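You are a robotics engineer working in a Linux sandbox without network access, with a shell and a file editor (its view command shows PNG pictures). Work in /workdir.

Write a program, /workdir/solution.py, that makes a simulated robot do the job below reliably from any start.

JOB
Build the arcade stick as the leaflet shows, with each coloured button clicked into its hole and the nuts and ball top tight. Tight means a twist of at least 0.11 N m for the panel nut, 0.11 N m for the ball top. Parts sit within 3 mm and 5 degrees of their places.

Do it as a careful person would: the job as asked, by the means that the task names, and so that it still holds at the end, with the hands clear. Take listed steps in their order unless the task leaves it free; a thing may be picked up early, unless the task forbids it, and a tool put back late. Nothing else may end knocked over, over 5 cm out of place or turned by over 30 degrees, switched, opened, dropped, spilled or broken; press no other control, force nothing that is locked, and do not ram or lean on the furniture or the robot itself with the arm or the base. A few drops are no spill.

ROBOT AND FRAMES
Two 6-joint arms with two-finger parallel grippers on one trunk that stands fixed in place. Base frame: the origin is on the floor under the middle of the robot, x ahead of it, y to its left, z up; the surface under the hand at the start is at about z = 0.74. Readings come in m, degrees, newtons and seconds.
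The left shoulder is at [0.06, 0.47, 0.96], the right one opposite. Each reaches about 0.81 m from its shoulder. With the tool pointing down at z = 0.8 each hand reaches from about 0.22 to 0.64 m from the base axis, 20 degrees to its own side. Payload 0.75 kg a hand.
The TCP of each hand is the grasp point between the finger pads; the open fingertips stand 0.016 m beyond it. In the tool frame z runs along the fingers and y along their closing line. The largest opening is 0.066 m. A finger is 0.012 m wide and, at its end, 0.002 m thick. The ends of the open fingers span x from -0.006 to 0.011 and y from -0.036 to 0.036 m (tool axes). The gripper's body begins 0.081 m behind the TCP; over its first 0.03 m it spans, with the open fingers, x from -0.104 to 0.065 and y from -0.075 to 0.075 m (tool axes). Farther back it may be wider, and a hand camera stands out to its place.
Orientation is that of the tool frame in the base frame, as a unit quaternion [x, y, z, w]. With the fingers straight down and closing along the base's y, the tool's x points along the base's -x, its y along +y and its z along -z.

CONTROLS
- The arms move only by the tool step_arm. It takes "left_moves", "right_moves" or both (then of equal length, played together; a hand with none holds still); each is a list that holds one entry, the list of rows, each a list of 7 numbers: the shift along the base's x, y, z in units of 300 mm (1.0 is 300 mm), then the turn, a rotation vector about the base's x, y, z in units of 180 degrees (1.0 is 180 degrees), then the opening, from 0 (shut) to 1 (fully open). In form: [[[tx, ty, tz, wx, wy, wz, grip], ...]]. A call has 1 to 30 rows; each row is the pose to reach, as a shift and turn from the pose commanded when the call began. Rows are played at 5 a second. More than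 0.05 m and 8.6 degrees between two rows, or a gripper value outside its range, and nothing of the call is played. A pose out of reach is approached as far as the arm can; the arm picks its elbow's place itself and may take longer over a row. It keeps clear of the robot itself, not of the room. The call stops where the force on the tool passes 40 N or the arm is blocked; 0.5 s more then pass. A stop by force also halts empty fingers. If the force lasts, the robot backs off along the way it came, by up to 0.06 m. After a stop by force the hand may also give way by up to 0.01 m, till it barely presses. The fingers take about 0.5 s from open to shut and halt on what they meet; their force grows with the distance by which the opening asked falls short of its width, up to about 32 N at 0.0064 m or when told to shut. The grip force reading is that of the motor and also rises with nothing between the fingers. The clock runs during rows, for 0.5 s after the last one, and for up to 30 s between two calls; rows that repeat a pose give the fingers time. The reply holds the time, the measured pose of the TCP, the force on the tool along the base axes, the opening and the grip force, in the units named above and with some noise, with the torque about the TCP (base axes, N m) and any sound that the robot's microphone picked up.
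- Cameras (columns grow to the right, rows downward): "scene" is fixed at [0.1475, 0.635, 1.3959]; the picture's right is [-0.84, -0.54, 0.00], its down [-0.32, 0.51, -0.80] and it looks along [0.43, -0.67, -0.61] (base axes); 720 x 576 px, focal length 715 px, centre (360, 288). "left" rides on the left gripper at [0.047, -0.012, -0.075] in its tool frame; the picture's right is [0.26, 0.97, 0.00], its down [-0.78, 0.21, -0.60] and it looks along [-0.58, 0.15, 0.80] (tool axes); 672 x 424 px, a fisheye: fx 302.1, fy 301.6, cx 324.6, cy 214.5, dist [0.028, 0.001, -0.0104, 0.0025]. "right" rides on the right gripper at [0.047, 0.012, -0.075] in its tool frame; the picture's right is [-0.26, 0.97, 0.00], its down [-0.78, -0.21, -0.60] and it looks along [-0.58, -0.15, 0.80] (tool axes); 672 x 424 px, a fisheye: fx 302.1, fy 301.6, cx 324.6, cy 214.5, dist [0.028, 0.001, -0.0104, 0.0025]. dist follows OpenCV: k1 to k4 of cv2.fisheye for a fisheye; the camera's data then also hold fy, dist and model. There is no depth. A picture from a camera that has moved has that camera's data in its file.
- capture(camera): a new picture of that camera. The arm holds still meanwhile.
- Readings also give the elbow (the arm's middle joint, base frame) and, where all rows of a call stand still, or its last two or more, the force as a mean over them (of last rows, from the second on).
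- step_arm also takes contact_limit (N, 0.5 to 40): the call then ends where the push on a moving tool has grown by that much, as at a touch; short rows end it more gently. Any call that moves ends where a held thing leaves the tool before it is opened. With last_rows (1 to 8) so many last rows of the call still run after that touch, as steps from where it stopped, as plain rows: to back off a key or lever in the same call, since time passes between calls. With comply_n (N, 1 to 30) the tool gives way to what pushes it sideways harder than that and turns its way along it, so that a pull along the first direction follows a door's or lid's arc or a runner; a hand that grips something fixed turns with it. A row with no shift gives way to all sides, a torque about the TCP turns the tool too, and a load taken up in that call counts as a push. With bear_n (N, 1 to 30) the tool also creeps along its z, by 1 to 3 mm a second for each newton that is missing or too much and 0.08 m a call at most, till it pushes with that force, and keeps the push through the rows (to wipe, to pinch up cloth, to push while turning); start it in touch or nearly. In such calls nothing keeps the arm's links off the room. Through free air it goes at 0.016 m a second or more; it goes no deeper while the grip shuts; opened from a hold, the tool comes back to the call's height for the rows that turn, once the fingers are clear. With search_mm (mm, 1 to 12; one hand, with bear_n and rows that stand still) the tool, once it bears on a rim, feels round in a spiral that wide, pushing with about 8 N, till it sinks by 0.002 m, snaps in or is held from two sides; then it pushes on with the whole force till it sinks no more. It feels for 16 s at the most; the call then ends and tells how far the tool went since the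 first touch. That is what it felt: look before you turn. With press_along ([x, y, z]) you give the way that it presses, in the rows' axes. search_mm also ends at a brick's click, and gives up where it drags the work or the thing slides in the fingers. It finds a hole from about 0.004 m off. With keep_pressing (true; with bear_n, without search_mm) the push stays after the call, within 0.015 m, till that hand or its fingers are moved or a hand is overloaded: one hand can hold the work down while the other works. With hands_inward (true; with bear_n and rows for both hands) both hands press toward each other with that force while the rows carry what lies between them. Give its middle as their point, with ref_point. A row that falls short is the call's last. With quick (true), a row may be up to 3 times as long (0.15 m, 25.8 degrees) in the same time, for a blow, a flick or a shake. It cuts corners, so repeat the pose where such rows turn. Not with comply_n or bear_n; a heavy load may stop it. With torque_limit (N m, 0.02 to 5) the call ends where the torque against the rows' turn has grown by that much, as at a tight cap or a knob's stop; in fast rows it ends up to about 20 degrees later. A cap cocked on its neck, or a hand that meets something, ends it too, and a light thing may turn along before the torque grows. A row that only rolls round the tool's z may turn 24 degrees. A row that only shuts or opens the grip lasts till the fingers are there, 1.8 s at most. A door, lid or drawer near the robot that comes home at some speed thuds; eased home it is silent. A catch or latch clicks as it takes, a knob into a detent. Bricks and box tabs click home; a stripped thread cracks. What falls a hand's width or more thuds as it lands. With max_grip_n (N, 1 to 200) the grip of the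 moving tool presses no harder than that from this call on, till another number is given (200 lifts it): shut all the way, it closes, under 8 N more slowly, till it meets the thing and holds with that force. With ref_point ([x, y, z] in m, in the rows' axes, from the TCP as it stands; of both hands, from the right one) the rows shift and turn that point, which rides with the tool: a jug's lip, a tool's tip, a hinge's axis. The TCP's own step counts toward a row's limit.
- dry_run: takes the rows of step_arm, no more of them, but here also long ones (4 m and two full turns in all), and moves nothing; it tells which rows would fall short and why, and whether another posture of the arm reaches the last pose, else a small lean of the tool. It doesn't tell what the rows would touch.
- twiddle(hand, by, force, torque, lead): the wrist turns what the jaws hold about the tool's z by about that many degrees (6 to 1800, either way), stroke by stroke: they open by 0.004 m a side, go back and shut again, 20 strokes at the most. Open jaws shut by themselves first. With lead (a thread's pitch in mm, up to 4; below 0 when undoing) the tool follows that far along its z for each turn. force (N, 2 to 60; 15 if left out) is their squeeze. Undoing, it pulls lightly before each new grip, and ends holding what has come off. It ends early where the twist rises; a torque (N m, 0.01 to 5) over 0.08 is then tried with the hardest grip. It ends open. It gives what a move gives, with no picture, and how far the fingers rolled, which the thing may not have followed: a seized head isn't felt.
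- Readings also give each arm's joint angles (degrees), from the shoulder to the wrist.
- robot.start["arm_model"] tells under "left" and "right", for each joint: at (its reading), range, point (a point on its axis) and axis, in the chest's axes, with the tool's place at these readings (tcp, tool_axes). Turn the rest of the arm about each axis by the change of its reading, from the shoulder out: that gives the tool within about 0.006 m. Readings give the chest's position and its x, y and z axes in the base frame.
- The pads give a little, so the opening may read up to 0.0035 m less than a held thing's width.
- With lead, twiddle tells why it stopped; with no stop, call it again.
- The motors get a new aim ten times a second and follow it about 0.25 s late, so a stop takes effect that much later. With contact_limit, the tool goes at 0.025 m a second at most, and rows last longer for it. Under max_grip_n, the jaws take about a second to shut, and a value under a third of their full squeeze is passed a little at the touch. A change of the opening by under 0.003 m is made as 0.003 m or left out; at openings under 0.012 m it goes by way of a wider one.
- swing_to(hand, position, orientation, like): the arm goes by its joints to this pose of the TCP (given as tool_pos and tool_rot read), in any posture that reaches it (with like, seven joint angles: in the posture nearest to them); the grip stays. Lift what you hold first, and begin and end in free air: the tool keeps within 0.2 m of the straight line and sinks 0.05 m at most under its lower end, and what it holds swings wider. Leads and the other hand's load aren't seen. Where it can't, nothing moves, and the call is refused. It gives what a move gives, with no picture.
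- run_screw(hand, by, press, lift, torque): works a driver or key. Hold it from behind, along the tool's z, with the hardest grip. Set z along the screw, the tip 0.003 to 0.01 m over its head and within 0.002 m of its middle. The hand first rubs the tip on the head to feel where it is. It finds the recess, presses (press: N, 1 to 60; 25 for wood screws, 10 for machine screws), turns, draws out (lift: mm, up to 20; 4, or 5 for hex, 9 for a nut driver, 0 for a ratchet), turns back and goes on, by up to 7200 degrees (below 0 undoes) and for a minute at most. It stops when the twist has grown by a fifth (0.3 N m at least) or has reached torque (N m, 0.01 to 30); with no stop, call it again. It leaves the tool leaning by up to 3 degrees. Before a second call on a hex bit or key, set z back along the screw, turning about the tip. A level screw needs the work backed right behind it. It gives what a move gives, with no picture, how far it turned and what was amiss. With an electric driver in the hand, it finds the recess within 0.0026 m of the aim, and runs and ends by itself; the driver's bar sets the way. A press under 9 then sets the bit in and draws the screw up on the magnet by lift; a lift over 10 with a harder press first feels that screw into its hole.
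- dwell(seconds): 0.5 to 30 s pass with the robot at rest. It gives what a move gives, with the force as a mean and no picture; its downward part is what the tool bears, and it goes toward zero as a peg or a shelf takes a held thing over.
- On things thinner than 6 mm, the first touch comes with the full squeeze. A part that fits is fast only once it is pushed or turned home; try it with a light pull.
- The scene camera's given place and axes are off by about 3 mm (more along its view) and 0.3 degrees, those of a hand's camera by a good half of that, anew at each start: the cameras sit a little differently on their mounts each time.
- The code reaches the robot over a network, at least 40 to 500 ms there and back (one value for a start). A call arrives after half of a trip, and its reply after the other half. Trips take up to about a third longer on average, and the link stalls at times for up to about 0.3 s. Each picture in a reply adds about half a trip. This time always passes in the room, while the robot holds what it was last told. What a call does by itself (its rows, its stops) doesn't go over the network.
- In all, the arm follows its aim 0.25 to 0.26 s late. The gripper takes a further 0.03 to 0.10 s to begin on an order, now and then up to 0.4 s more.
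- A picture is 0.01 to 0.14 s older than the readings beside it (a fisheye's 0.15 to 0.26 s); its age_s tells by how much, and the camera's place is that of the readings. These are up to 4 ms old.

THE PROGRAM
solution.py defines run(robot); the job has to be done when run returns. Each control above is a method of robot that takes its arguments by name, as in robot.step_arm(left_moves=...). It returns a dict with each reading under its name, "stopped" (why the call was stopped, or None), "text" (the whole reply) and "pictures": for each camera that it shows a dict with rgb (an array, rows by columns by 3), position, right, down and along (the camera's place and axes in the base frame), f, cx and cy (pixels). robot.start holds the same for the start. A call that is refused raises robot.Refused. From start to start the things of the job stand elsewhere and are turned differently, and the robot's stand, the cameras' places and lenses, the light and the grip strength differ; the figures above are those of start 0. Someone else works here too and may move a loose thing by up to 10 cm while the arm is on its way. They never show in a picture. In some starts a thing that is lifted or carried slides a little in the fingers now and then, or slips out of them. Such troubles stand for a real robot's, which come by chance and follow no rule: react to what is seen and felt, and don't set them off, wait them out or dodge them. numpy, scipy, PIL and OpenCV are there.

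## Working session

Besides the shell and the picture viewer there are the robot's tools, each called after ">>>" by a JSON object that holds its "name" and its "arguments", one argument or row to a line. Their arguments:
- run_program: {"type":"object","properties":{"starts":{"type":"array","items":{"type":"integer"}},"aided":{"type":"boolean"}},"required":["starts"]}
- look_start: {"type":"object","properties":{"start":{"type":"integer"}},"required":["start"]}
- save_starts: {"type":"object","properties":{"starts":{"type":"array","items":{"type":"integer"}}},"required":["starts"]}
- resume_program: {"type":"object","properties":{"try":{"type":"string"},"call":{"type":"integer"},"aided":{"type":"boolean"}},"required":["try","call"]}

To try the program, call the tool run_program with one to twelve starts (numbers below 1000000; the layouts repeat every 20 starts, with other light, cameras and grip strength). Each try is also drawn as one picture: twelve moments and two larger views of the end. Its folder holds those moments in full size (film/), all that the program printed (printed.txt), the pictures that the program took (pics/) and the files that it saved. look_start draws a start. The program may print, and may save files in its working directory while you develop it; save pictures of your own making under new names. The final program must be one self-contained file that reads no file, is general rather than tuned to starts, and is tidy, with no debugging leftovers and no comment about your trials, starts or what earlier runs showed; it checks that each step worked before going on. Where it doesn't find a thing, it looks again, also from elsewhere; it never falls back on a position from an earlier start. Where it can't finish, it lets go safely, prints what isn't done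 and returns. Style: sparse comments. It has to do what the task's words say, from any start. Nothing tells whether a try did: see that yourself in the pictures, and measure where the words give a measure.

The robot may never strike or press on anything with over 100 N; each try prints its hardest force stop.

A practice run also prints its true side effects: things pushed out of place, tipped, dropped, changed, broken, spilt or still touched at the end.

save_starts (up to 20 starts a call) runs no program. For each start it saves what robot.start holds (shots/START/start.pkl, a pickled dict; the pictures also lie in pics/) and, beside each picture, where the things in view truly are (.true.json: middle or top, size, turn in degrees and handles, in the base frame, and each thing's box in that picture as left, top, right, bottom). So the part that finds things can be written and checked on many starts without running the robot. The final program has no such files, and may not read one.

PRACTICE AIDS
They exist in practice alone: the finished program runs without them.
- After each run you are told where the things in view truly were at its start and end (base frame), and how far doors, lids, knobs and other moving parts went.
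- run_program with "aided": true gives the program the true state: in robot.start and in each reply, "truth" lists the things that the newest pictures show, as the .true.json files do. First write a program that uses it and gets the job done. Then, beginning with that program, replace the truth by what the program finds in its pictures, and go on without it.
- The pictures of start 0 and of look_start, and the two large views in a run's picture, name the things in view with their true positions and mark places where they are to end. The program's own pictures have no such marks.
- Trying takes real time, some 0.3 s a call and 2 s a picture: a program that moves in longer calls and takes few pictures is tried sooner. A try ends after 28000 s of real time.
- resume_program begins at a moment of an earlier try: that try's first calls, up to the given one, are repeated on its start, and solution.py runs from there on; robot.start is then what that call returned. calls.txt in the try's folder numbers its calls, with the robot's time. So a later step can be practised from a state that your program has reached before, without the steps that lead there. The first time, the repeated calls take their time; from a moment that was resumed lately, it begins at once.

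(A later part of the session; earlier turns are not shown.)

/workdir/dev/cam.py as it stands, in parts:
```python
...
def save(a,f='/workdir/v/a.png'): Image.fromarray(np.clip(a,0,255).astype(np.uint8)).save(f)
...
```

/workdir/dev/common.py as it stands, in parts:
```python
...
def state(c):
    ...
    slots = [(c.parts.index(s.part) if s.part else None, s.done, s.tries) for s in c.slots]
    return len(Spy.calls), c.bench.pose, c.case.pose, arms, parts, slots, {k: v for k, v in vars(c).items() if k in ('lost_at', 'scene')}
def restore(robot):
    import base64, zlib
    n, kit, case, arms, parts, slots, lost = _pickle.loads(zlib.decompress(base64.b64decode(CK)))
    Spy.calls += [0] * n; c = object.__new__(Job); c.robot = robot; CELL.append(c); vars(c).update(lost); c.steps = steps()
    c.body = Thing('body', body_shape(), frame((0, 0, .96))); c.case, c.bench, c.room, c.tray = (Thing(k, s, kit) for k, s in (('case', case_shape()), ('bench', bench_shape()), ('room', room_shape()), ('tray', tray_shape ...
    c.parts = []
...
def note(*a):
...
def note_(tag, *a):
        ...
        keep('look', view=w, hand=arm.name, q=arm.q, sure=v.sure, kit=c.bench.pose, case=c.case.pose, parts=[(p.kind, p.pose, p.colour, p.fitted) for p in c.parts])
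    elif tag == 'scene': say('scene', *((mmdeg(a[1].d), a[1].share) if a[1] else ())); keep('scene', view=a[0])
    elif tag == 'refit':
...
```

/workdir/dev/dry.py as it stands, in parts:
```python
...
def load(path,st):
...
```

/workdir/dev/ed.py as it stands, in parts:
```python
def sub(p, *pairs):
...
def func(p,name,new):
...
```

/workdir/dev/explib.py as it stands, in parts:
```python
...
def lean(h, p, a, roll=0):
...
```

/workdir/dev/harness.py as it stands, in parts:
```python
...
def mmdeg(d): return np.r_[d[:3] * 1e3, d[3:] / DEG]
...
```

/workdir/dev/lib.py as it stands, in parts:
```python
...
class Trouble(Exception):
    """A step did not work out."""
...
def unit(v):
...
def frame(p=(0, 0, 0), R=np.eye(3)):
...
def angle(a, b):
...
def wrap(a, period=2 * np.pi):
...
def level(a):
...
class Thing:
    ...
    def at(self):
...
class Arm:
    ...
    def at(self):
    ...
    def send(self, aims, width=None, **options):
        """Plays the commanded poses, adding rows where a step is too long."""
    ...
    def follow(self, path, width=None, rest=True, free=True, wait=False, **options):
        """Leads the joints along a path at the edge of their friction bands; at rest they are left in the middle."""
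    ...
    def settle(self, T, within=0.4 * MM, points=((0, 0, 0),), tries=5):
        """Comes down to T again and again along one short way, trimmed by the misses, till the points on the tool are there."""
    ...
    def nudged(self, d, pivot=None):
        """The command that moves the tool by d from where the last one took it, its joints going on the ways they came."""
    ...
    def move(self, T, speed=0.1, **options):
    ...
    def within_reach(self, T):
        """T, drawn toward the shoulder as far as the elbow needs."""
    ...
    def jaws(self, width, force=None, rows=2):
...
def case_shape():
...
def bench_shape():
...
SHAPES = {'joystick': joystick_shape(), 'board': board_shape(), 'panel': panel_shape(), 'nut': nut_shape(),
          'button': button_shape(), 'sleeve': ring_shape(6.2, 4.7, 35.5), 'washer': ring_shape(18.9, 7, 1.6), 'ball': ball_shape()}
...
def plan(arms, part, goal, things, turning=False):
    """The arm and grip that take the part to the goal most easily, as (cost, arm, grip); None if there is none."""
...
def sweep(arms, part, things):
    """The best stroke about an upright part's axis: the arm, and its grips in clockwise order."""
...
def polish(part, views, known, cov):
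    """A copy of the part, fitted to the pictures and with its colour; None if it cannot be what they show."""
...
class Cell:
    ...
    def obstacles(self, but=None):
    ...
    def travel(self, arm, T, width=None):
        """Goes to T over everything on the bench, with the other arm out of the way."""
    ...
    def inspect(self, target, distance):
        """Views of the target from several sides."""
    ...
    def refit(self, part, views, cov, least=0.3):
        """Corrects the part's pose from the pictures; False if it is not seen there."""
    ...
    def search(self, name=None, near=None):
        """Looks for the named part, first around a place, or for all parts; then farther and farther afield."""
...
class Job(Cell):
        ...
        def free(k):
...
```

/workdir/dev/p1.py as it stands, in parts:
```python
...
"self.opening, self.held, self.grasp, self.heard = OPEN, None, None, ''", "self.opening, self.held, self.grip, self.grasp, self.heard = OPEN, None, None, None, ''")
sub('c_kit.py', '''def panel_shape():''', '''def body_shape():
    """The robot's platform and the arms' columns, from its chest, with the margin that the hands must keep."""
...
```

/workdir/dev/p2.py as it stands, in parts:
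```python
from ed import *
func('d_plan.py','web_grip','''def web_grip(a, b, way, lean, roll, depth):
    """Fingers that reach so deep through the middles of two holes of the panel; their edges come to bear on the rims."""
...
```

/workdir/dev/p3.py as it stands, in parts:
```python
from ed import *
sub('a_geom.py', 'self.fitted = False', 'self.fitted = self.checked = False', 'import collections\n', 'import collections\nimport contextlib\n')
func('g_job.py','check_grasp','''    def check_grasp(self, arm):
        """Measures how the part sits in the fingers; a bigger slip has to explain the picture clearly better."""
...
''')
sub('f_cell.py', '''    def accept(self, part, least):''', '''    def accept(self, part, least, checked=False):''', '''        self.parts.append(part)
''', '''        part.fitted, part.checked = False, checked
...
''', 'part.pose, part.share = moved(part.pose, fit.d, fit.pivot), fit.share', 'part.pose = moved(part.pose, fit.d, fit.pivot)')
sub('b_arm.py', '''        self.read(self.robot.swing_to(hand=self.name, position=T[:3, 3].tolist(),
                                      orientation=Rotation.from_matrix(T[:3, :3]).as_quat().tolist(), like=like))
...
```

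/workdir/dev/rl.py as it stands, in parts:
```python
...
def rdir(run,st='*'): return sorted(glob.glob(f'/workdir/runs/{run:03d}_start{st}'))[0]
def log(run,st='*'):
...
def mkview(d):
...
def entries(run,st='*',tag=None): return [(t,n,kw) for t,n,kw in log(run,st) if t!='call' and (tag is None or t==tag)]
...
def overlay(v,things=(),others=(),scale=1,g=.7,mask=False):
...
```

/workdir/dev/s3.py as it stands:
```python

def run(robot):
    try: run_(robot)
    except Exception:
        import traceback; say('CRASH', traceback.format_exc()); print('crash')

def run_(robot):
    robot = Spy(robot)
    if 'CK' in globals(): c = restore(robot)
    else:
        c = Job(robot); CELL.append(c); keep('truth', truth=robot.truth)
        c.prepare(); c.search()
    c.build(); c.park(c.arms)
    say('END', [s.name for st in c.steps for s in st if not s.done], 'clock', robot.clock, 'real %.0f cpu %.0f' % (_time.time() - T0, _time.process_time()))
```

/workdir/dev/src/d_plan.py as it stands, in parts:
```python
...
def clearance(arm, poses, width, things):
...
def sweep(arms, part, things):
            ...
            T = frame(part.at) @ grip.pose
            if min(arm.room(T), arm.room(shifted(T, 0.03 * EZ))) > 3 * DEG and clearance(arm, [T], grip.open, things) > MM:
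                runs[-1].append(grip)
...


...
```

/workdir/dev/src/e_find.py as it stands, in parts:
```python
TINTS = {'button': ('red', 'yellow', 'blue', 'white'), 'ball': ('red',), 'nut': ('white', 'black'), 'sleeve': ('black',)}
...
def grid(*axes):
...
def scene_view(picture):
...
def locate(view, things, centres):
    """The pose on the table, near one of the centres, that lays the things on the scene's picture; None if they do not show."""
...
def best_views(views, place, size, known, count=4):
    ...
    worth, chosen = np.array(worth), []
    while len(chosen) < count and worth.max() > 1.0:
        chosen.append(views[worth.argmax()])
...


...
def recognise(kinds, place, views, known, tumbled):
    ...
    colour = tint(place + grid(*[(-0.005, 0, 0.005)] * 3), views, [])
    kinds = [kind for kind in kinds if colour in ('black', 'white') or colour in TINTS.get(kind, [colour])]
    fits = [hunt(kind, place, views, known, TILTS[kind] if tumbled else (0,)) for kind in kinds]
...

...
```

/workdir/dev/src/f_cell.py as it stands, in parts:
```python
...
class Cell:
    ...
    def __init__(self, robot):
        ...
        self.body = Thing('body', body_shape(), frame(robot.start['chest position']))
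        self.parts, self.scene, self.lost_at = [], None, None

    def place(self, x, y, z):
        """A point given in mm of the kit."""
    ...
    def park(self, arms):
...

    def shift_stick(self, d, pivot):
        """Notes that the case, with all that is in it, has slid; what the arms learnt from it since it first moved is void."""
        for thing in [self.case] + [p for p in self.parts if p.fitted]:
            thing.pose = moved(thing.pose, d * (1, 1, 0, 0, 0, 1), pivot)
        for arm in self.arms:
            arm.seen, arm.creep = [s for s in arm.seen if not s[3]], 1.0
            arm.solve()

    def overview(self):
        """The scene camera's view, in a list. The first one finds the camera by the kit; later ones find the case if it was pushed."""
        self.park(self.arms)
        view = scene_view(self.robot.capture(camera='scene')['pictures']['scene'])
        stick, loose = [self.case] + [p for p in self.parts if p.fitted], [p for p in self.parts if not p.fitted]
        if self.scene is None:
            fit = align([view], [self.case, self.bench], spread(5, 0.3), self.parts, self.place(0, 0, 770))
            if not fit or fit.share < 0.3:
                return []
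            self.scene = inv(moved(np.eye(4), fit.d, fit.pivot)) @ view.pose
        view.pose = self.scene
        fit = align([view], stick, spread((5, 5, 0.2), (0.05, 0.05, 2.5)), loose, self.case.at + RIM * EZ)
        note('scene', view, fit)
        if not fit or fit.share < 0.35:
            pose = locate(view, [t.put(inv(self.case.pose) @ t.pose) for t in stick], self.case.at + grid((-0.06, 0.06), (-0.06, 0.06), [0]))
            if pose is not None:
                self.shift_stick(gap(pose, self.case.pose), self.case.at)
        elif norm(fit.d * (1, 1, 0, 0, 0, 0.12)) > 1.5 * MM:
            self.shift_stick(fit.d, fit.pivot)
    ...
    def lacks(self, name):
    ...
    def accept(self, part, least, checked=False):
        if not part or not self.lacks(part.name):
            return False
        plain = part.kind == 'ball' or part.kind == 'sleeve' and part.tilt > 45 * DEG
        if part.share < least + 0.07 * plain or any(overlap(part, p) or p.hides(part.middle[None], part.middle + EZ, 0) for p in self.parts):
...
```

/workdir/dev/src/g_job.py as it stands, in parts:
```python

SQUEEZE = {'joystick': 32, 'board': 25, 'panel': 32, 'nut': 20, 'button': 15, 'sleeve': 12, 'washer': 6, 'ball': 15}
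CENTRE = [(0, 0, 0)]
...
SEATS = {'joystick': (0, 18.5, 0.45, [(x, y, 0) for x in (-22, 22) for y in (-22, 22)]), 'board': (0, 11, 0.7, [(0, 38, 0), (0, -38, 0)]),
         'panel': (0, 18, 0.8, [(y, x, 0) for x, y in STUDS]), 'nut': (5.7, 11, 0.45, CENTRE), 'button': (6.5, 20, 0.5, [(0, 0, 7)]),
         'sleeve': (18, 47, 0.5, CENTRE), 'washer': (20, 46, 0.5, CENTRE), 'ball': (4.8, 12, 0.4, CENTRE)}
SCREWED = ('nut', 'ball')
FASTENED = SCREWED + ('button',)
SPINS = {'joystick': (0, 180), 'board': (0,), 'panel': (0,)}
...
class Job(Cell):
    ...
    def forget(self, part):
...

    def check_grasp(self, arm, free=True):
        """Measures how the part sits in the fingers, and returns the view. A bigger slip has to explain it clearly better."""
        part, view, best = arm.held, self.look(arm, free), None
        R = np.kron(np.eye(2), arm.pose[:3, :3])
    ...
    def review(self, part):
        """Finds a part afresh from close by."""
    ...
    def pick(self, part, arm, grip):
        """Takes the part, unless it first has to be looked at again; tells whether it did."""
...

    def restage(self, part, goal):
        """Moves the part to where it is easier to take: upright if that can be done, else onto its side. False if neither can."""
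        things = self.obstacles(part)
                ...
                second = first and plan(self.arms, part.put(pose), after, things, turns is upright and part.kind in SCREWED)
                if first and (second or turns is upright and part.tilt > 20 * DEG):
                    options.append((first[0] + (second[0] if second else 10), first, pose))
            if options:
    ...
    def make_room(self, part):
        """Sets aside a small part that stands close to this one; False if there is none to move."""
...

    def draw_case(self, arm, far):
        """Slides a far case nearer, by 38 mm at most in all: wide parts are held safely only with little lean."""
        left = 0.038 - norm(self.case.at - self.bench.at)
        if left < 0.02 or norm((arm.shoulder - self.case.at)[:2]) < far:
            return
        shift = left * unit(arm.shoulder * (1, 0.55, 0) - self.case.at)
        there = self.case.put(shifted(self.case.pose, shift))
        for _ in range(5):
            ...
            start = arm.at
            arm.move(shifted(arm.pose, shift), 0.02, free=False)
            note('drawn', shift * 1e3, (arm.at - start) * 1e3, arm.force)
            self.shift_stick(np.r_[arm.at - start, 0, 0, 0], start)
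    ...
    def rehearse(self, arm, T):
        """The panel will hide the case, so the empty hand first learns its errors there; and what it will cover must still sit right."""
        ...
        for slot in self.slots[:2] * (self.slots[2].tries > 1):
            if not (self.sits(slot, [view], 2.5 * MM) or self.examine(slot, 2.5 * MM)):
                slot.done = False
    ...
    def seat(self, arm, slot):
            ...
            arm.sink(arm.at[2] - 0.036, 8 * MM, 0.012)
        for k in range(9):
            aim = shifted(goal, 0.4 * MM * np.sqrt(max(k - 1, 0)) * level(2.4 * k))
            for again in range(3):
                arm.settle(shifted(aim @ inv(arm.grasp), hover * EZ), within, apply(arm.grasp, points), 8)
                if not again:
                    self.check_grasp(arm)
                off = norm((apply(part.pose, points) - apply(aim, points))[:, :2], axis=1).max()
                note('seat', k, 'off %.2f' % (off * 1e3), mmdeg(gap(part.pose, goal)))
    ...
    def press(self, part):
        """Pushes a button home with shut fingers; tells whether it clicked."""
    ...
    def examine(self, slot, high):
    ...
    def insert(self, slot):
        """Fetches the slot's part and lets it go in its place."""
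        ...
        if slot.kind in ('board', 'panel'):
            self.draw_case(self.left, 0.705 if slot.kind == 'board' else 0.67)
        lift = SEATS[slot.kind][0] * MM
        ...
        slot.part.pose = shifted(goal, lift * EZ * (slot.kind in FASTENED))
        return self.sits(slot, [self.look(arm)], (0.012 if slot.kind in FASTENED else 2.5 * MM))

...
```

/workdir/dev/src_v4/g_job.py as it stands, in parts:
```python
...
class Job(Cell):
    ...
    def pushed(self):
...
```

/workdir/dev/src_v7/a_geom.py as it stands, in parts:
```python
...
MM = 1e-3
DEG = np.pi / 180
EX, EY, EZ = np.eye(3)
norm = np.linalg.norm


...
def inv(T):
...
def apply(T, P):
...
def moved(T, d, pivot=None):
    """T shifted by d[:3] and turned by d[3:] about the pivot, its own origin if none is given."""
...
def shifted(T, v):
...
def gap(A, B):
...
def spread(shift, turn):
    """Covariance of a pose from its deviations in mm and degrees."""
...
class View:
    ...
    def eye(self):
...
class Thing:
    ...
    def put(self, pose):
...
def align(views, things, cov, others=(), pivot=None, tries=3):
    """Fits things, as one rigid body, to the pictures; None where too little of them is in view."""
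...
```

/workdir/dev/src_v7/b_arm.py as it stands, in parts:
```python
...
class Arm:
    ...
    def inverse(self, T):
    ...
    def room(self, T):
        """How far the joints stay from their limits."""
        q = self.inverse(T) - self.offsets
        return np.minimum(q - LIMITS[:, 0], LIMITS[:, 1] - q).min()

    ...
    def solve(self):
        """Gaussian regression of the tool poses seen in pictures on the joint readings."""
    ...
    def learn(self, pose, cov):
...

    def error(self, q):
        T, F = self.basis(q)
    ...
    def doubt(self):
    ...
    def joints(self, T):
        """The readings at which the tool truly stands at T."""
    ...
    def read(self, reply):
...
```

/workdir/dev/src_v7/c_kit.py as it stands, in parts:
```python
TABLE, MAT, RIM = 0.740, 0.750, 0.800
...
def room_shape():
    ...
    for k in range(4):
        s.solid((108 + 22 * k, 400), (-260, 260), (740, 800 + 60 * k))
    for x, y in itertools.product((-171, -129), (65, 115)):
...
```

```bash
cd /workdir/dev; cp -r src src_v8; cat > e1.py <<'EOF'
from ed import *
# ---- cell
func('f_cell.py','look','''
    def look(self, arm, free=True, pushed=False):
        """Takes a picture and finds from the kit in it where the hand truly is; the arm learns from it if it hangs free.

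        Just after the hand has pushed on the case, a big miss is taken as a slide of the case."""
        view, marks = arm.view(), self.marks(arm.at)
        cov = 2 * arm.doubt() + spread(1.5, 0.35) + pushed * spread((3, 3, 0), (0, 0, 1))
        fit = align([view], marks, cov, [self.body] + [p for p in self.parts if p not in marks], arm.at, 6)
        view.sure = bool(fit and fit.share > 0.47 and fit.matched > 35)
        view.maps.clear()
        note('look', arm, view, fit)
        if view.sure and not free:
            view.pose = inv(moved(np.eye(4), fit.d, fit.pivot)) @ view.pose
        elif view.sure and pushed and norm(fit.d[:2]) > 1.2 * MM:
            self.shift_stick(fit.d, fit.pivot)
        elif view.sure:
            arm.learn(inv(moved(np.eye(4), fit.unbiased, fit.pivot)) @ view.tool,
                      np.linalg.inv(0.4 * fit.info + np.linalg.inv(spread(30, 10))))
            arm.read(arm.reply)
            view.tool, view.pose = arm.pose, arm.pose @ arm.mount
        return view
''')
func('f_cell.py','shift_stick','''
    def shift_stick(self, d, pivot):
        """Notes that the case has slid, with all that is in it or on it."""
        aboard = [p for p in self.parts if (np.abs(apply(inv(self.case.pose), p.at)[:2]) < (0.078, 0.118)).all()]
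        for thing in {self.case, *aboard} - {arm.held for arm in self.arms}:
            thing.pose = moved(thing.pose, d * PLANAR, pivot)
        for arm in self.arms:
            arm.creep += 1
        note('slid', mmdeg(d * PLANAR), mmdeg(gap(self.case.pose, self.bench.pose)))

    def spot_case(self, view):
        """The case's pose in the scene's picture, sought first where it was; None if it does not show clearly."""
        stick = [t.put(inv(self.case.pose) @ t.pose) for t in [self.case] + [p for p in self.parts if p.fitted]]
        pose, loose = self.case.pose, [p for p in self.parts if not p.fitted]
        for k in range(4):
            if k == 2:
                pose = locate(view, stick, self.case.at + grid((-0.06, 0.06), (-0.06, 0.06), [0]))
            fit = pose is not None and align([view], [t.put(pose @ t.pose) for t in stick], spread((5, 5, 0.2), (0.05, 0.05, 2.5)),
                                             loose, apply(pose, RIM * EZ))
            note('scene', view, fit)
            if fit:
                pose = moved(pose, fit.d * PLANAR, fit.pivot)
                if fit.share > 0.45:
                    return pose
        return None
''')
func('f_cell.py','overview','''
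    def overview(self):
        """The scene camera's view, in a list. The first one finds the camera by the kit; later ones find the case if it was pushed."""
        self.park(self.arms)
        view = scene_view(self.robot.capture(camera='scene')['pictures']['scene'])
        if self.scene is None:
            fit = align([view], [self.case, self.bench], spread(5, 0.3), self.parts, self.place(0, 0, 770))
            if not fit or fit.share < 0.3:
                return []
            self.scene = inv(moved(np.eye(4), fit.d, fit.pivot)) @ view.pose
        view.pose = self.scene
        pose = self.spot_case(view)
        if pose is not None and norm(gap(pose, self.case.pose) * (1, 1, 0, 0, 0, 0.12)) > 1.5 * MM:
            for arm in self.arms:
                arm.unlearn()
            self.shift_stick(gap(pose, self.case.pose), self.case.at)
        return [view]
''')
sub('b_arm.py','''    def error(self, q):''','''    def unlearn(self):
        """Drops what was learnt since the case was first pushed."""
        self.seen, self.creep = [s for s in self.seen if not s[3]], 0.0
        self.solve()

    def error(self, q):''',
'q = self.inverse(T) - self.offsets\n        return np.minimum','q = self.inverse(shifted(T, -self.theta[6:9])) - self.offsets\n        return np.minimum')
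sub('a_geom.py','norm = np.linalg.norm\n','PLANAR = np.array([1, 1, 0, 0, 0, 1])\nnorm = np.linalg.norm\n')
sub('f_cell.py','self.parts, self.scene, self.lost_at = [], None, None','self.parts, self.barred, self.scene, self.lost_at = [], [], None, None',
'''        if not part or not self.lacks(part.name):
            return False
        plain = part.kind == 'ball' or part.kind == 'sleeve' and part.tilt > 45 * DEG''',
'''        if not part or not self.lacks(part.name) or any(norm(part.middle - place) < 0.01 for place in self.barred):
            return False
        plain = part.kind == 'ball' or part.kind in ('sleeve', 'nut') and part.tilt > 45 * DEG''')
sub('e_find.py','worth.max() > 1.0','worth.max(initial=0) > 1.0',
"""    kinds = [kind for kind in kinds if colour in ('black', 'white') or colour in TINTS.get(kind, [colour])]""",
"""    if colour in ('red', 'yellow') or colour == 'blue' and place[2] < RIM:
        kinds = [kind for kind in kinds if colour in TINTS.get(kind, [colour])]""")
sub('c_kit.py','(-260, 260), (740, 800 + 60 * k)','(-275, 275), (740, 800 + 60 * k)')
sub('d_plan.py','''            if min(arm.room(T), arm.room(shifted(T, 0.03 * EZ))) > 3 * DEG and clearance(arm, [T], grip.open, things) > MM:''',
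'''            easy = min(arm.room(T), arm.room(shifted(T, 0.03 * EZ))) > 3 * DEG and arm.joints(T)[2] > 30 * DEG
            if easy and clearance(arm, [T], grip.open, things) > MM:''')
EOF
python3 e1.py; ./mk.sh common.py s3.py; cat t84.py | head -40; python3 t86.py 39 | head -40
```

```text
import re,sys,glob,numpy as np
np.set_printoptions(precision=1,suppress=True,linewidth=200)
for d in sorted(glob.glob(f'/workdir/runs/0{sys.argv[1]}_start*')):
    print(d[-8:]); cur=None; last=None; rows=[]; k=0
    for l in open(d+'/out.txt'):
        w=l.split()
        if len(w)<2: continue
        if w[1]=='sweep': cur=(w[0],w[2][0],w[3],round(float(w[4]))); rows=[]
        elif w[1]=='stroke':
            v=[np.array(x.split(),float) for x in re.findall(r'\[([^]]*)\]',l)]; rows.append(np.r_[v[0],v[1][:3],float(w[-2]),float(w[2])])
        elif w[1]=='truth':
            m=re.search(r"\('top panel', \[([^]]*)\], ([-\d.]+)",l)
            if m:
                p=np.r_[np.array(m.group(1).split(','),float)[:2]*1e3,float(m.group(2))]
                if cur and rows and k<int(sys.argv[2]):
                    r=np.array(rows); k+=1; print('  ',cur,'n',len(r),'turns',r[-1,7],'miss',r[:,:3].mean(0),'end first',r[:3,3:6].mean(0),'last',r[-3:,3:6].mean(0),'creep',p-last,'tw %.2f..%.2f'%(np.median(r[:len(r)//2+1,6]),r[-1,6]))
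                cur=None; last=p
t100
t101 r37 6.5:0.06+0.17 r21 6.7:0.05+0.17 l37 8.0:0.07+0.10 l21 6.7:0.02+0.26 l27 6.5:0.05+0.48
t102 r37 8.0:0.10+0.08 r27 7.6:0.01+0.17 l37 6.5:0.12+0.23
t104 r37 8.0:0.00+0.12 r19 6.5:-0.01+0.25 l37 6.5:0.04+0.20 l23 6.7:0.04+0.18 l25 6.7:0.12+0.43
t105 r37 6.5:0.08+0.20
t106 r37 7.0:0.10+0.17 r23 6.7:0.02+0.27 l37 8.0:0.03+0.13 l23 6.7:0.05+0.28 l27 6.5:0.11+0.30
t109 r37 6.5:0.04+0.14 r37 6.5:0.03+0.23 l37 6.5:0.04+0.23 l27 6.5:0.04+0.14 l31 6.7:0.09+0.66
t113 r37 8.0:0.10+0.16 r25 8.0:0.09+0.10
```

```bash
cd /workdir/dev; cat > e2.py <<'EOF'
from ed import *
sub('g_job.py',"'nut': (5.7, 11, 0.45, CENTRE)","'nut': (5.7, 12.5, 0.45, CENTRE)",
"'nut': 20, 'button': 15","'nut': 28, 'button': 15",
'''    def check_grasp(self, arm, free=True):''','''    def check_grasp(self, arm, free=True, pushed=False):''',
'''arm.held, self.look(arm, free), None''','''arm.held, self.look(arm, free, pushed), None''',
'''    def restage(self, part, goal):
        """Moves the part to where it is easier to take: upright if that can be done, else onto its side. False if neither can."""''',
'''    def restage(self, part, goal, limit=np.inf):
        """Moves the part to where it is easier to take: upright if that can be done, else onto its side. False if neither can."""''',
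'''                if first and (second or turns is upright and part.tilt > 20 * DEG):
''','''                if first and (max(first[0], second[0]) < limit if second else turns is upright and part.tilt > 20 * DEG):
''',
'''        for k in range(9):
            aim = shifted(goal, 0.4 * MM * np.sqrt(max(k - 1, 0)) * level(2.4 * k))
            for again in range(3):
                arm.settle(shifted(aim @ inv(arm.grasp), hover * EZ), within, apply(arm.grasp, points), 8)
                if not again:
                    self.check_grasp(arm)
                off =''','''        in_case = inv(self.case.pose) @ goal
        for k in range(9):
            aside = 0.4 * MM * np.sqrt(max(k - 1, 0)) * level(2.4 * k)
            for again in range(3):
                arm.settle(shifted(goal @ inv(arm.grasp), aside + hover * EZ), within, apply(arm.grasp, points), 8)
                if not again:
                    self.check_grasp(arm, pushed=part.kind in FASTENED)
                    goal = self.case.pose @ in_case
                off =''',
'''apply(aim, points))[:, :2]''','''apply(goal, points) - aside)[:, :2]''',
'''return self.sits(slot, [self.look(arm)], (0.012 if slot.kind in FASTENED else 2.5 * MM))''',
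'''return self.sits(slot, [self.look(arm, pushed=slot.kind in FASTENED)], 0.012 if slot.kind in FASTENED else HOME)''',
'''self.draw_case(self.left, 0.705 if slot.kind == 'board' else 0.67)''','''self.draw_case(self.left, 0.69 if slot.kind == 'board' else 0.655)''',
'''self.sits(slot, [view], 2.5 * MM) or self.examine(slot, 2.5 * MM)''','''self.sits(slot, [view], HOME) or self.examine(slot, HOME)''',
"SCREWED = ('nut', 'ball')\n","HOME = 2.4 * MM\nSCREWED = ('nut', 'ball')\n",
'''    def draw_case(self, arm, far):
        """Slides a far case nearer, by 38 mm at most in all: wide parts are held safely only with little lean."""
        left = 0.038 - norm(self.case.at - self.bench.at)
        if left < 0.02 or norm((arm.shoulder - self.case.at)[:2]) < far:
            return
        shift = left * unit(arm.shoulder * (1, 0.55, 0) - self.case.at)
''','''    def draw_case(self, arm, near):
        """Slides the case so near to the shoulder, as far as the nests leave room: wide parts are held safely only with little lean."""
        way = self.bench.pose[:3, :3] @ (-0.79, 0.61, 0)
        shift = way * min(0.053 - (self.case.at - self.bench.at) @ way, norm((arm.shoulder - self.case.at)[:2]) - near)
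        if shift @ way < 0.012:
            return
''',
'''            arm.move(shifted(arm.pose, shift), 0.02, free=False)
''','''            arm.move(shifted(arm.pose, shift), 0.02, free=False, rest=False)
            for _ in range(3):
                short = (start + shift - arm.at) * (1, 1, 0)
                arm.send([arm.nudged(np.r_[short * s, 0, 0, 0]) for s in (0.25, 0.5, 0.7, 0.7)])
''')
func('g_job.py','fetch','''
    def choose(self, parts, goal):
        """The first upright part that is easy to bring to the goal, else the easiest, as (cost, arm, grip, part); or None."""
        choices = []
        for part in parts:
            choice = part.tilt < 20 * DEG and plan(self.arms, part, goal, self.obstacles(part), part.kind in SCREWED)
            choices += [(*choice, part)] if choice else []
            if choice and choice[0] < AWKWARD:
                break
        return min(choices, key=lambda c: c[0], default=None)

    def fetch(self, slot, goal):
        """Takes a part for the slot, in a grip that suits its goal; returns the arm."""
        for _ in range(9):
            if self.lacks(slot.name):
                self.search(slot.name, self.lost_at)
            loose = sorted(self.loose(slot), key=lambda p: (p.tilt > 20 * DEG, norm(p.at - goal[:3, 3])))
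            loose = [p for p in loose if norm(p.at - goal[:3, 3]) < 0.03] or loose
            if not loose:
                raise Trouble(f'no {slot.name} is in sight')
            cost, arm, grip, part = self.choose(loose, goal) or [None] * 4
            if part:
                note('plan', part, cost, arm, grip)
                if part.kind in FASTENED and cost > AWKWARD and self.restage(part, goal, cost - 0.6):
                    continue
                if part.kind == 'panel' and norm(part.at - goal[:3, 3]) > 0.15:
                    self.rehearse(arm, shifted(goal @ grip.pose, 0.02 * EZ))
                if self.pick(part, arm, grip):
                    return arm
            elif not any(self.restage(p, goal) for p in loose) and not any(self.make_room(p) for p in loose):
                self.barred += [loose[0].middle] * (slot.tries % 3 == 0)
                self.review(loose[0])
                break
        raise Trouble(f'the {slot.name} cannot be brought to its place')
''')
sub('g_job.py',"HOME = 2.4 * MM\n","HOME, AWKWARD = 2.4 * MM, 1.7\n")
func('g_job.py','screw','''
    def screw(self, slot):
        """Turns the part down stroke by stroke till the twist has risen and the pads slip on it."""
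        part, first = slot.part, self.goal(slot)[:3, 3]
        arm, run = sweep(self.arms, part.put(frame(first)), self.obstacles(part))
        width, stroke = run[0].open, (len(run) - 1) / 72
        note('sweep', arm.name, len(run), angle(run[0].pose[:3, 2], -EZ) / DEG)
        height = np.clip(part.at[2] - first[2], 0, SEATS[part.kind][0] * MM)
        self.travel(arm, shifted(frame(first) @ run[-1].pose, 0.03 * EZ), width)
        self.look(arm)
        arm.move(shifted(frame(first) @ run[-1].pose, (height + 3 * MM) * EZ), 0.04)
        twists, trim, drift, tight, returns = [], np.zeros(3), np.zeros(3), 0, 0
        while tight * stroke < 0.7 and len(twists) * stroke < 8:
            centre = self.goal(slot)[:3, 3] + max(0, height - 0.9 * MM * stroke * len(twists)) * EZ
            poses = [frame(centre) @ grip.pose for grip in run]
            path = [arm.joints(shifted(T, trim + drift * k / len(run))) for k, T in enumerate(poses)]
            arm.follow(path[::-1][1:], width, rest=False, free=False, wait=True)
            miss, returns = poses[0][:3, 3] - arm.at, returns + 1
            trim = np.clip(trim + miss * (0.8 if returns < 3 else 0.4), -8 * MM, 8 * MM)
            if returns < 3 and norm(miss) > 2.5 * MM:
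                arm.follow(path[1:], rest=False, free=False)
                continue
            arm.follow(path[1:], 0, rest=False, free=False, wait=True, max_grip_n=SQUEEZE[part.kind])
            if arm.width < 0.7 * run[0].width or norm((centre - first)[:2]) > 0.015:
                self.let_go(arm, width)
                raise Trouble(f'the {part.name} got away while it was turned')
            off = gap(arm.pose, poses[-1])
            drift = np.clip(drift - 0.4 * (off[:3] + miss) * (1, 1, 0), -4 * MM, 4 * MM)
            twists.append(arm.torque[2] + 0.15 * off[5] / DEG)
            tight = (tight + 1) * (twists[-1] > np.median(twists[:int(4 / stroke)]) + 0.13)
            note('stroke', '%.2f' % (len(twists) * stroke), miss * 1e3, mmdeg(off), arm.force, '%.2f' % twists[-1], tight)
            if len(twists) % 5 == 2 or norm(off[:2]) > 2.5 * MM:
                arm.jaws(width)
                self.look(arm, pushed=True)
        self.let_go(arm, width)
        part.pose = self.goal(slot)

    def let_go(self, arm, width):
        arm.jaws(width, rows=1)
        arm.move(arm.within_reach(shifted(arm.pose, 0.035 * EZ)), 0.05, free=False)
        self.look(arm, pushed=True)
''')
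func('g_job.py','sits','''
    def is_in(self, slot, high):
        """Whether the slot's part is in its place, or at most so high above it."""
        part, off = slot.part, gap(slot.part.pose, self.goal(slot))
        twist = wrap(off[5], np.pi if part.kind == 'joystick' else 2 * np.pi) * (part.kind in SPINS)
        note('sits', mmdeg(off))
        return norm(off[:2]) < 2.5 * MM and off[2] < high and part.tilt < 6 * DEG and abs(twist) < 3 * DEG

    def sits(self, slot, views, high):
        return self.refit(slot.part, views, spread((1.5, 1.5, 3), 1.5)) and self.is_in(slot, high)
''')
func('g_job.py','fill','''
    def recheck(self, slot, high):
        """After a failure, finds what is in the slot now. The slot keeps it if it sits right; else it is loose."""
        goal, slot.part = self.goal(slot), None
        for part in self.loose(slot):
            if norm(part.at - goal[:3, 3]) < 0.03:
                self.forget(part)
        if self.lacks(slot.name):
            part = Thing(slot.kind, SHAPES[slot.kind], goal)
            views = self.inspect(part.middle, 0.13 + 0.5 * part.size)
            fits = [polish(part.put(shifted(goal, h * MM * EZ)), views, self.obstacles(), spread(2, 3)) for h in {0, *SEATS[slot.kind][:2]}]
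            note('blob', part.at, 'slot', fits)
            part = max(filter(None, fits), key=lambda p: p.merit, default=None)
            if part and part.name == slot.name and part.share > 0.42:
                slot.part, part.checked = part, True
                self.parts.append(part)
                slot.part = part if self.is_in(slot, high) else None

    def fill(self, slot):
        """Puts the slot's part in, unless it is there already, and fastens it. One that will not fasten is taken out again."""
        high = 0.009 if slot.kind in FASTENED else HOME
        slot.tries += 1
        if slot.tries > 1:
            self.recheck(slot, high if slot.tries % 4 else HOME)
        if not (slot.part or self.insert(slot) or self.examine(slot, high)):
            raise Trouble(f'the {slot.name} does not sit right')
        if slot.kind in SCREWED:
            self.screw(slot)
        clicked = slot.kind == 'button' and self.press(slot.part)
        if slot.kind in FASTENED and not clicked and not self.examine(slot, HOME):
            raise Trouble(f'the {slot.name} is not home')
        if slot.kind != 'joystick':
            slot.part.pose = self.goal(slot)
        slot.part.fitted = slot.done = True
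        for arm in self.arms:
            arm.creep += {'panel': 1, 'nut': 1, 'button': 0.3}.get(slot.kind, 0)
        if slot.kind == 'nut':
            self.overview()
''')
EOF
python3 e2.py; sed -i "s/if k in ('lost_at', 'scene')/if k in ('lost_at', 'scene', 'barred')/; s/vars(c).update(lost); c.steps/c.barred = []; vars(c).update(lost); c.steps/" common.py; sed -i "s/say('scene', \*((mmdeg(a\[1\].d), a\[1\].share) if a\[1\] else ())); keep('scene', view=a\[0\])/say('scene', *((mmdeg(a[1].d), a[1].share) if a[1] else ())); keep('scene', view=a[0], case=CELL[0].case.pose)/" common.py; ./mk.sh common.py s3.py; grep -n "scene" common.py | cut -c1-150; ls /workdir/runs/039_start105/ck_* /workdir/runs/039_start106/ck_*; grep -E "scene|SLOT" /workdir/runs/039_start105/out.txt | cut -c1-120
```

```text
9:    return len(Spy.calls), c.bench.pose, c.case.pose, arms, parts, slots, {k: v for k, v in vars(c).items() if k in ('lost_at', 'scene', 'barred')}
33:    elif tag == 'scene': say('scene', *((mmdeg(a[1].d), a[1].share) if a[1] else ())); keep('scene', view=a[0], case=CELL[0].case.pose)
/workdir/runs/039_start105/ck_1025.pkl
/workdir/runs/039_start105/ck_1154.pkl
/workdir/runs/039_start105/ck_1176.pkl
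/workdir/runs/039_start105/ck_1370.pkl
/workdir/runs/039_start105/ck_1630.pkl
/workdir/runs/039_start105/ck_1748.pkl
/workdir/runs/039_start105/ck_1847.pkl
/workdir/runs/039_start105/ck_1874.pkl
/workdir/runs/039_start105/ck_2048.pkl
/workdir/runs/039_start105/ck_2092.pkl
/workdir/runs/039_start105/ck_2239.pkl
/workdir/runs/039_start105/ck_2444.pkl
/workdir/runs/039_start105/ck_2586.pkl
/workdir/runs/039_start105/ck_259.pkl
/workdir/runs/039_start105/ck_2717.pkl
/workdir/runs/039_start105/ck_2762.pkl
/workdir/runs/039_start105/ck_2856.pkl
/workdir/runs/039_start105/ck_2870.pkl
/workdir/runs/039_start105/ck_2884.pkl
/workdir/runs/039_start105/ck_2898.pkl
/workdir/runs/039_start105/ck_308.pkl
/workdir/runs/039_start105/ck_3247.pkl
/workdir/runs/039_start105/ck_341.pkl
/workdir/runs/039_start105/ck_3888.pkl
/workdir/runs/039_start105/ck_399.pkl
/workdir/runs/039_start105/ck_495.pkl
/workdir/runs/039_start105/ck_571.pkl
/workdir/runs/039_start105/ck_584.pkl
/workdir/runs/039_start106/ck_1007.pkl
/workdir/runs/039_start106/ck_1040.pkl
/workdir/runs/039_start106/ck_1074.pkl
/workdir/runs/039_start106/ck_1121.pkl
/workdir/runs/039_start106/ck_1156.pkl
/workdir/runs/039_start106/ck_120.pkl
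/workdir/runs/039_start106/ck_205.pkl
/workdir/runs/039_start106/ck_234.pkl
/workdir/runs/039_start106/ck_275.pkl
/workdir/runs/039_start106/ck_376.pkl
/workdir/runs/039_start106/ck_467.pkl
/workdir/runs/039_start106/ck_593.pkl
/workdir/runs/039_start106/ck_720.pkl
/workdir/runs/039_start106/ck_781.pkl
/workdir/runs/039_start106/ck_832.pkl
/workdir/runs/039_start106/ck_872.pkl
/workdir/runs/039_start106/ck_920.pkl
/workdir/runs/039_start106/ck_964.pkl
111 scene [-0.12 -2.4  -0.01  0.    0.01 -0.3 ] 0.21414689775263362
248 scene [ 0.26 -2.13  0.    0.    0.   -0.96] 0.1903371816257403
259 SLOT joystick [ 2. 70.] clock 664.1 real 532 cpu 155 mem 583
308 SLOT board [-48. -30.] clock 747.3 real 573 cpu 158 mem 583
341 SLOT panel [0. 0.] clock 803.9 real 605 cpu 161 mem 583
361 scene [ 0.45 -3.39  0.    0.01  0.   -0.31] 0.2821755126192718
399 SLOT nut [ -64. -104.] clock 914.9 real 672 cpu 165 mem 583
495 SLOT nut [  64. -104.] clock 1250.4 real 887 cpu 171 mem 583
571 scene [ -5.52 -12.97   0.02   0.     0.    -4.1 ] 0.3477935501175976
571 SLOT nut [  64. -104.] clock 1511.8 real 1079 cpu 176 mem 583
584 scene [ 0.05  7.18 -0.01 -0.   -0.   -0.18] 0.2653427757799682
584 SLOT nut [  64. -104.] clock 1547.1 real 1093 cpu 179 mem 583
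607 scene [ 4.34  1.83  0.   -0.   -0.    0.16] 0.2733386454457873
737 scene [-0.2  -4.12  0.01  0.   -0.   -0.01] 0.26905723526759284
865 scene [-0.26 -4.63  0.01  0.   -0.   -0.04] 0.2620928675347687
892 scene [ 0.3   0.67 -0.   -0.   -0.    0.02] 0.26134687380650456
1025 scene [-0.11  0.91  0.   -0.   -0.   -0.04] 0.26652064646730655
1025 SLOT nut [  64. -104.] clock 2529.6 real 1576 cpu 268 mem 583
1041 scene [ 0.06  1.93  0.   -0.   -0.    0.06] 0.26388437575898466
1154 scene [-4.53  5.39 -0.01 -0.   -0.   -0.11] 0.26678198396685127
1154 SLOT nut [-64. 104.] clock 2742.6 real 1723 cpu 281 mem 583
1176 scene [ 4.5   0.51 -0.    0.   -0.    0.05] 0.2541633268502284
1176 SLOT nut [-64. 104.] clock 2782.2 real 1748 cpu 285 mem 583
1194 scene [-0.06  0.38  0.   -0.   -0.   -0.01] 0.25831960353259514
1370 scene [-0.17  0.7  -0.    0.   -0.   -0.06] 0.2729389464091209
1370 SLOT nut [-64. 104.] clock 3167.4 real 1956 cpu 297 mem 583
1630 scene [-0.16 -4.11  0.01  0.   -0.   -0.04] 0.26910192016081663
1630 SLOT nut [-64. 104.] clock 3732.9 real 2224 cpu 309 mem 583
1647 scene [ 0.04  2.24 -0.    0.   -0.    0.02] 0.2616478901337788
1748 scene [-0.22 -3.86  0.01  0.   -0.    0.02] 0.2709543743655055
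1748 SLOT nut [ 64. 104.] clock 3970.8 real 2366 cpu 321 mem 583
1765 scene [-0.05  0.48  0.    0.   -0.    0.04] 0.2709181830687327
1847 scene [ 0.02 -0.49  0.    0.   -0.   -0.04] 0.2680181629888771
1847 SLOT nut [ 64. 104.] clock 4176.7 real 2473 cpu 332 mem 583
1865 scene [ 0.03 -0.05  0.    0.   -0.    0.03] 0.2724618920441888
1874 scene [ 0.75  3.08 -0.01  0.   -0.    0.01] 0.2674629895316601
1874 SLOT nut [ 64. 104.] clock 4243.7 real 2512 cpu 341 mem 583
1895 scene [-0.33  1.57 -0.   -0.   -0.   -0.03] 0.27402922179182115
1932 scene [-0.01  5.13 -0.   -0.   -0.   -0.04] 0.26502061934594384
2048 scene [ 0.2  -0.59  0.01 -0.   -0.    0.02] 0.2699648198516658
2048 SLOT nut [ 64. 104.] clock 4572.7 real 2674 cpu 366 mem 583
2069 scene [-0.04  0.28  0.   -0.   -0.    0.01] 0.27723139568333444
2092 scene [-0.06  0.16  0.    0.   -0.    0.1 ] 0.2679205599145611
2092 SLOT nut [  64. -104.] clock 4663.2 real 2744 cpu 373 mem 583
2110 scene [ 0.04  4.59  0.   -0.   -0.    0.01] 0.26626122335940244
2239 scene [ 0.18 -1.2  -0.    0.   -0.    0.03] 0.2694716418054611
2239 SLOT nut [  64. -104.] clock 4917.7 real 2906 cpu 385 mem 583
2262 scene [-0.08  0.28  0.   -0.   -0.    0.  ] 0.2725830903579665
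2314 scene [ 0.13  4.36 -0.01 -0.   -0.    0.03] 0.26619953843615307
2444 scene [ 0.11  4.37 -0.01 -0.   -0.    0.02] 0.27023595583466103
2444 SLOT nut [  64. -104.] clock 5318.2 real 3149 cpu 412 mem 583
2461 scene [ 0.1   6.85 -0.01  0.   -0.    0.03] 0.2727692439284371
2586 scene [ 0.16  5.02 -0.01 -0.   -0.    0.13] 0.27636021714317854
2586 SLOT nut [  64. -104.] clock 5555.5 real 3308 cpu 424 mem 583
2603 scene [ 0.02  2.15  0.   -0.   -0.   -0.03] 0.26348901777986433
2717 scene [-4.89 -6.26  0.01  0.   -0.   -0.09] 0.26996713825657515
2717 SLOT nut [-64. 104.] clock 5775.6 real 3456 cpu 436 mem 583
2735 scene [-0.01  2.13 -0.   -0.   -0.   -0.02] 0.2652723380018075
2762 scene [ 0.06  4.86 -0.01 -0.   -0.    0.05] 0.26905460218508603
2762 SLOT nut [-64. 104.] clock 5866.6 real 3514 cpu 447 mem 583
2785 scene [-4.76  0.2  -0.   -0.   -0.   -0.12] 0.2673064071839678
2856 scene [ 0.15 -0.31  0.   -0.   -0.   -0.02] 0.2649344033774762
2856 SLOT nut [-64. 104.] clock 6147.3 real 3690 cpu 527 mem 583
2870 scene [-0.01 -0.32 -0.    0.   -0.   -0.04] 0.26905518767478565
2870 SLOT nut [-64. 104.] clock 6213.9 real 3745 cpu 562 mem 583
2884 scene [ 0.22  3.83 -0.   -0.   -0.    0.05] 0.27071130843472546
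2884 SLOT nut [ 64. 104.] clock 6280.7 real 3804 cpu 598 mem 583
2898 scene [ 0.08  6.61 -0.01 -0.   -0.    0.06] 0.270316048862851
2898 SLOT nut [ 64. 104.] clock 6347.1 real 3865 cpu 634 mem 583
2919 scene [-0.14  0.05 -0.    0.   -0.    0.06] 0.27537431908063315
3046 scene [ 0.11  4.31 -0.    0.   -0.    0.03] 0.2629943546888661
3162 scene [-0.04  5.16 -0.01 -0.   -0.    0.08] 0.26760547372643717
3247 scene [ 0.12  1.48 -0.   -0.   -0.    0.02] 0.2785408652899101
3247 SLOT nut [ 64. 104.] clock 7211.1 real 4304 cpu 723 mem 583
3270 scene [-0.32  1.69 -0.01  0.   -0.   -0.01] 0.2629768466147819
3375 scene [-0.17  0.42 -0.01  0.   -0.    0.01] 0.27024796968213977
3479 scene [ 4.2   1.48  0.   -0.   -0.   -0.32] 0.26491753153854786
3573 scene [ 0.22  3.79 -0.01  0.   -0.    0.05] 0.2775654796648295
3704 scene [ 0.15 -1.    0.01 -0.   -0.   -0.03] 0.2731834708115824
3817 scene [-0.19  0.67 -0.    0.   -0.    0.01] 0.27475316634851776
3888 scene [-0.12  0.02 -0.    0.   -0.   -0.1 ] 0.2762972457062696
3888 SLOT nut [ 64. 104.] clock 8797.6 real 5058 cpu 903 mem 583
3909 scene [-0.2   0.75 -0.01  0.   -0.   -0.05] 0.26952336764598106
4015 scene [-0.32  1.54 -0.01  0.    0.   -0.07] 0.2863729915096601
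4119 scene [-0.29  1.1   0.   -0.   -0.    0.07] 0.2833842580333634
4188 scene [-0.32  1.25 -0.   -0.   -0.    0.  ] 0.2675139029719883
```

```bash
cd /workdir/dev; grep -hE "scene" /workdir/runs/039_start10[0-469]/out.txt /workdir/runs/039_start113/out.txt | awk '{print $1, $NF}' | cut -c1-10 | tr '\n' ';' | cut -c1-1500; echo; cat > t90.py <<'EOF'
from rl import *
es=entries(39,105)
sc=[(n,kw) for t,n,kw in es if t=='scene']; lk=[(n,kw) for t,n,kw in es if t=='look']
n,kw=sc[0]; v=mkview(kw['view']); l=[k for m,k in lk if m<n][-1]
case,bench=Thing('case',case_shape(),l['case']),Thing('bench',bench_shape(),l['kit'])
import json,glob
js=sorted(glob.glob(rdir(39,105)+'/pics/*scene*.json')); print(js[:2]); j=json.load(open(js[0])); print(j)
given=frame(j['position'],np.transpose([j['right'],j['down'],j['along']])); print('cal',mmdeg(gap(v.pose,given)))
save('o.png',overlay(v,[case,bench],scale=1.6)) if False else cv2.imwrite('o.png',overlay(v,[case,bench],scale=1.6)[...,::-1])
print(l['kit'][:3,3], next(log(39,105))[2]['truth'][0])
EOF
python3 t90.py
```

```text
110 0.6143;262 0.6139;870 0.6935;111 0.6191;629 0.7404;681 0.7374;708 0.7171;758 0.7345;810 0.7310;828 0.7228;888 0.7327;934 0.7238;111 0.5830;306 0.6150;110 0.6189;111 0.7175;217 0.6487;689 0.7501;1035 0.722;1058 0.721;111 0.6279;345 0.6453;587 0.7452;600 0.7456;623 0.7388;739 0.7385;872 0.7316;895 0.7371;1010 0.743;1135 0.740;1331 0.745;1462 0.745;1587 0.742;1669 0.746;1690 0.743;1814 0.743;1942 0.742;2022 0.743;2043 0.743;2167 0.744;2292 0.746;2375 0.742;2396 0.744;2518 0.744;2645 0.741;2727 0.743;2748 0.746;2870 0.740;2994 0.744;3061 0.742;3082 0.742;3193 0.749;3263 0.744;3286 0.745;3412 0.743;3479 0.743;3493 0.742;3514 0.741;3637 0.741;3763 0.744;3847 0.743;3868 0.740;3992 0.741;4118 0.740;4174 0.743;4187 0.740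;

['/workdir/runs/039_start105/pics/000_scene.json', '/workdir/runs/039_start105/pics/1088_scene.json']
{'position': [0.1798, 0.6623, 1.3424], 'right': [-0.9341, -0.3569, 0.0], 'down': [-0.2037, 0.5331, -0.8212], 'along': [0.2931, -0.7671, -0.5707], 'f': 641.0, 'cx': 360.0, 'cy': 288.0, 'age_s': 0.027}
cal [-1.64 -7.03  5.99  0.33 -0.07  0.08]
[ 0.55 -0.01  0.  ] {'name': 'encoder board', 'centre': [0.4, 0.08, 0.766], 'size': [0.09, 0.04, 0.012], 'yaw': -90.0, 'tilt': 0, 'foot_top_z': [0.76, 0.772]}
```

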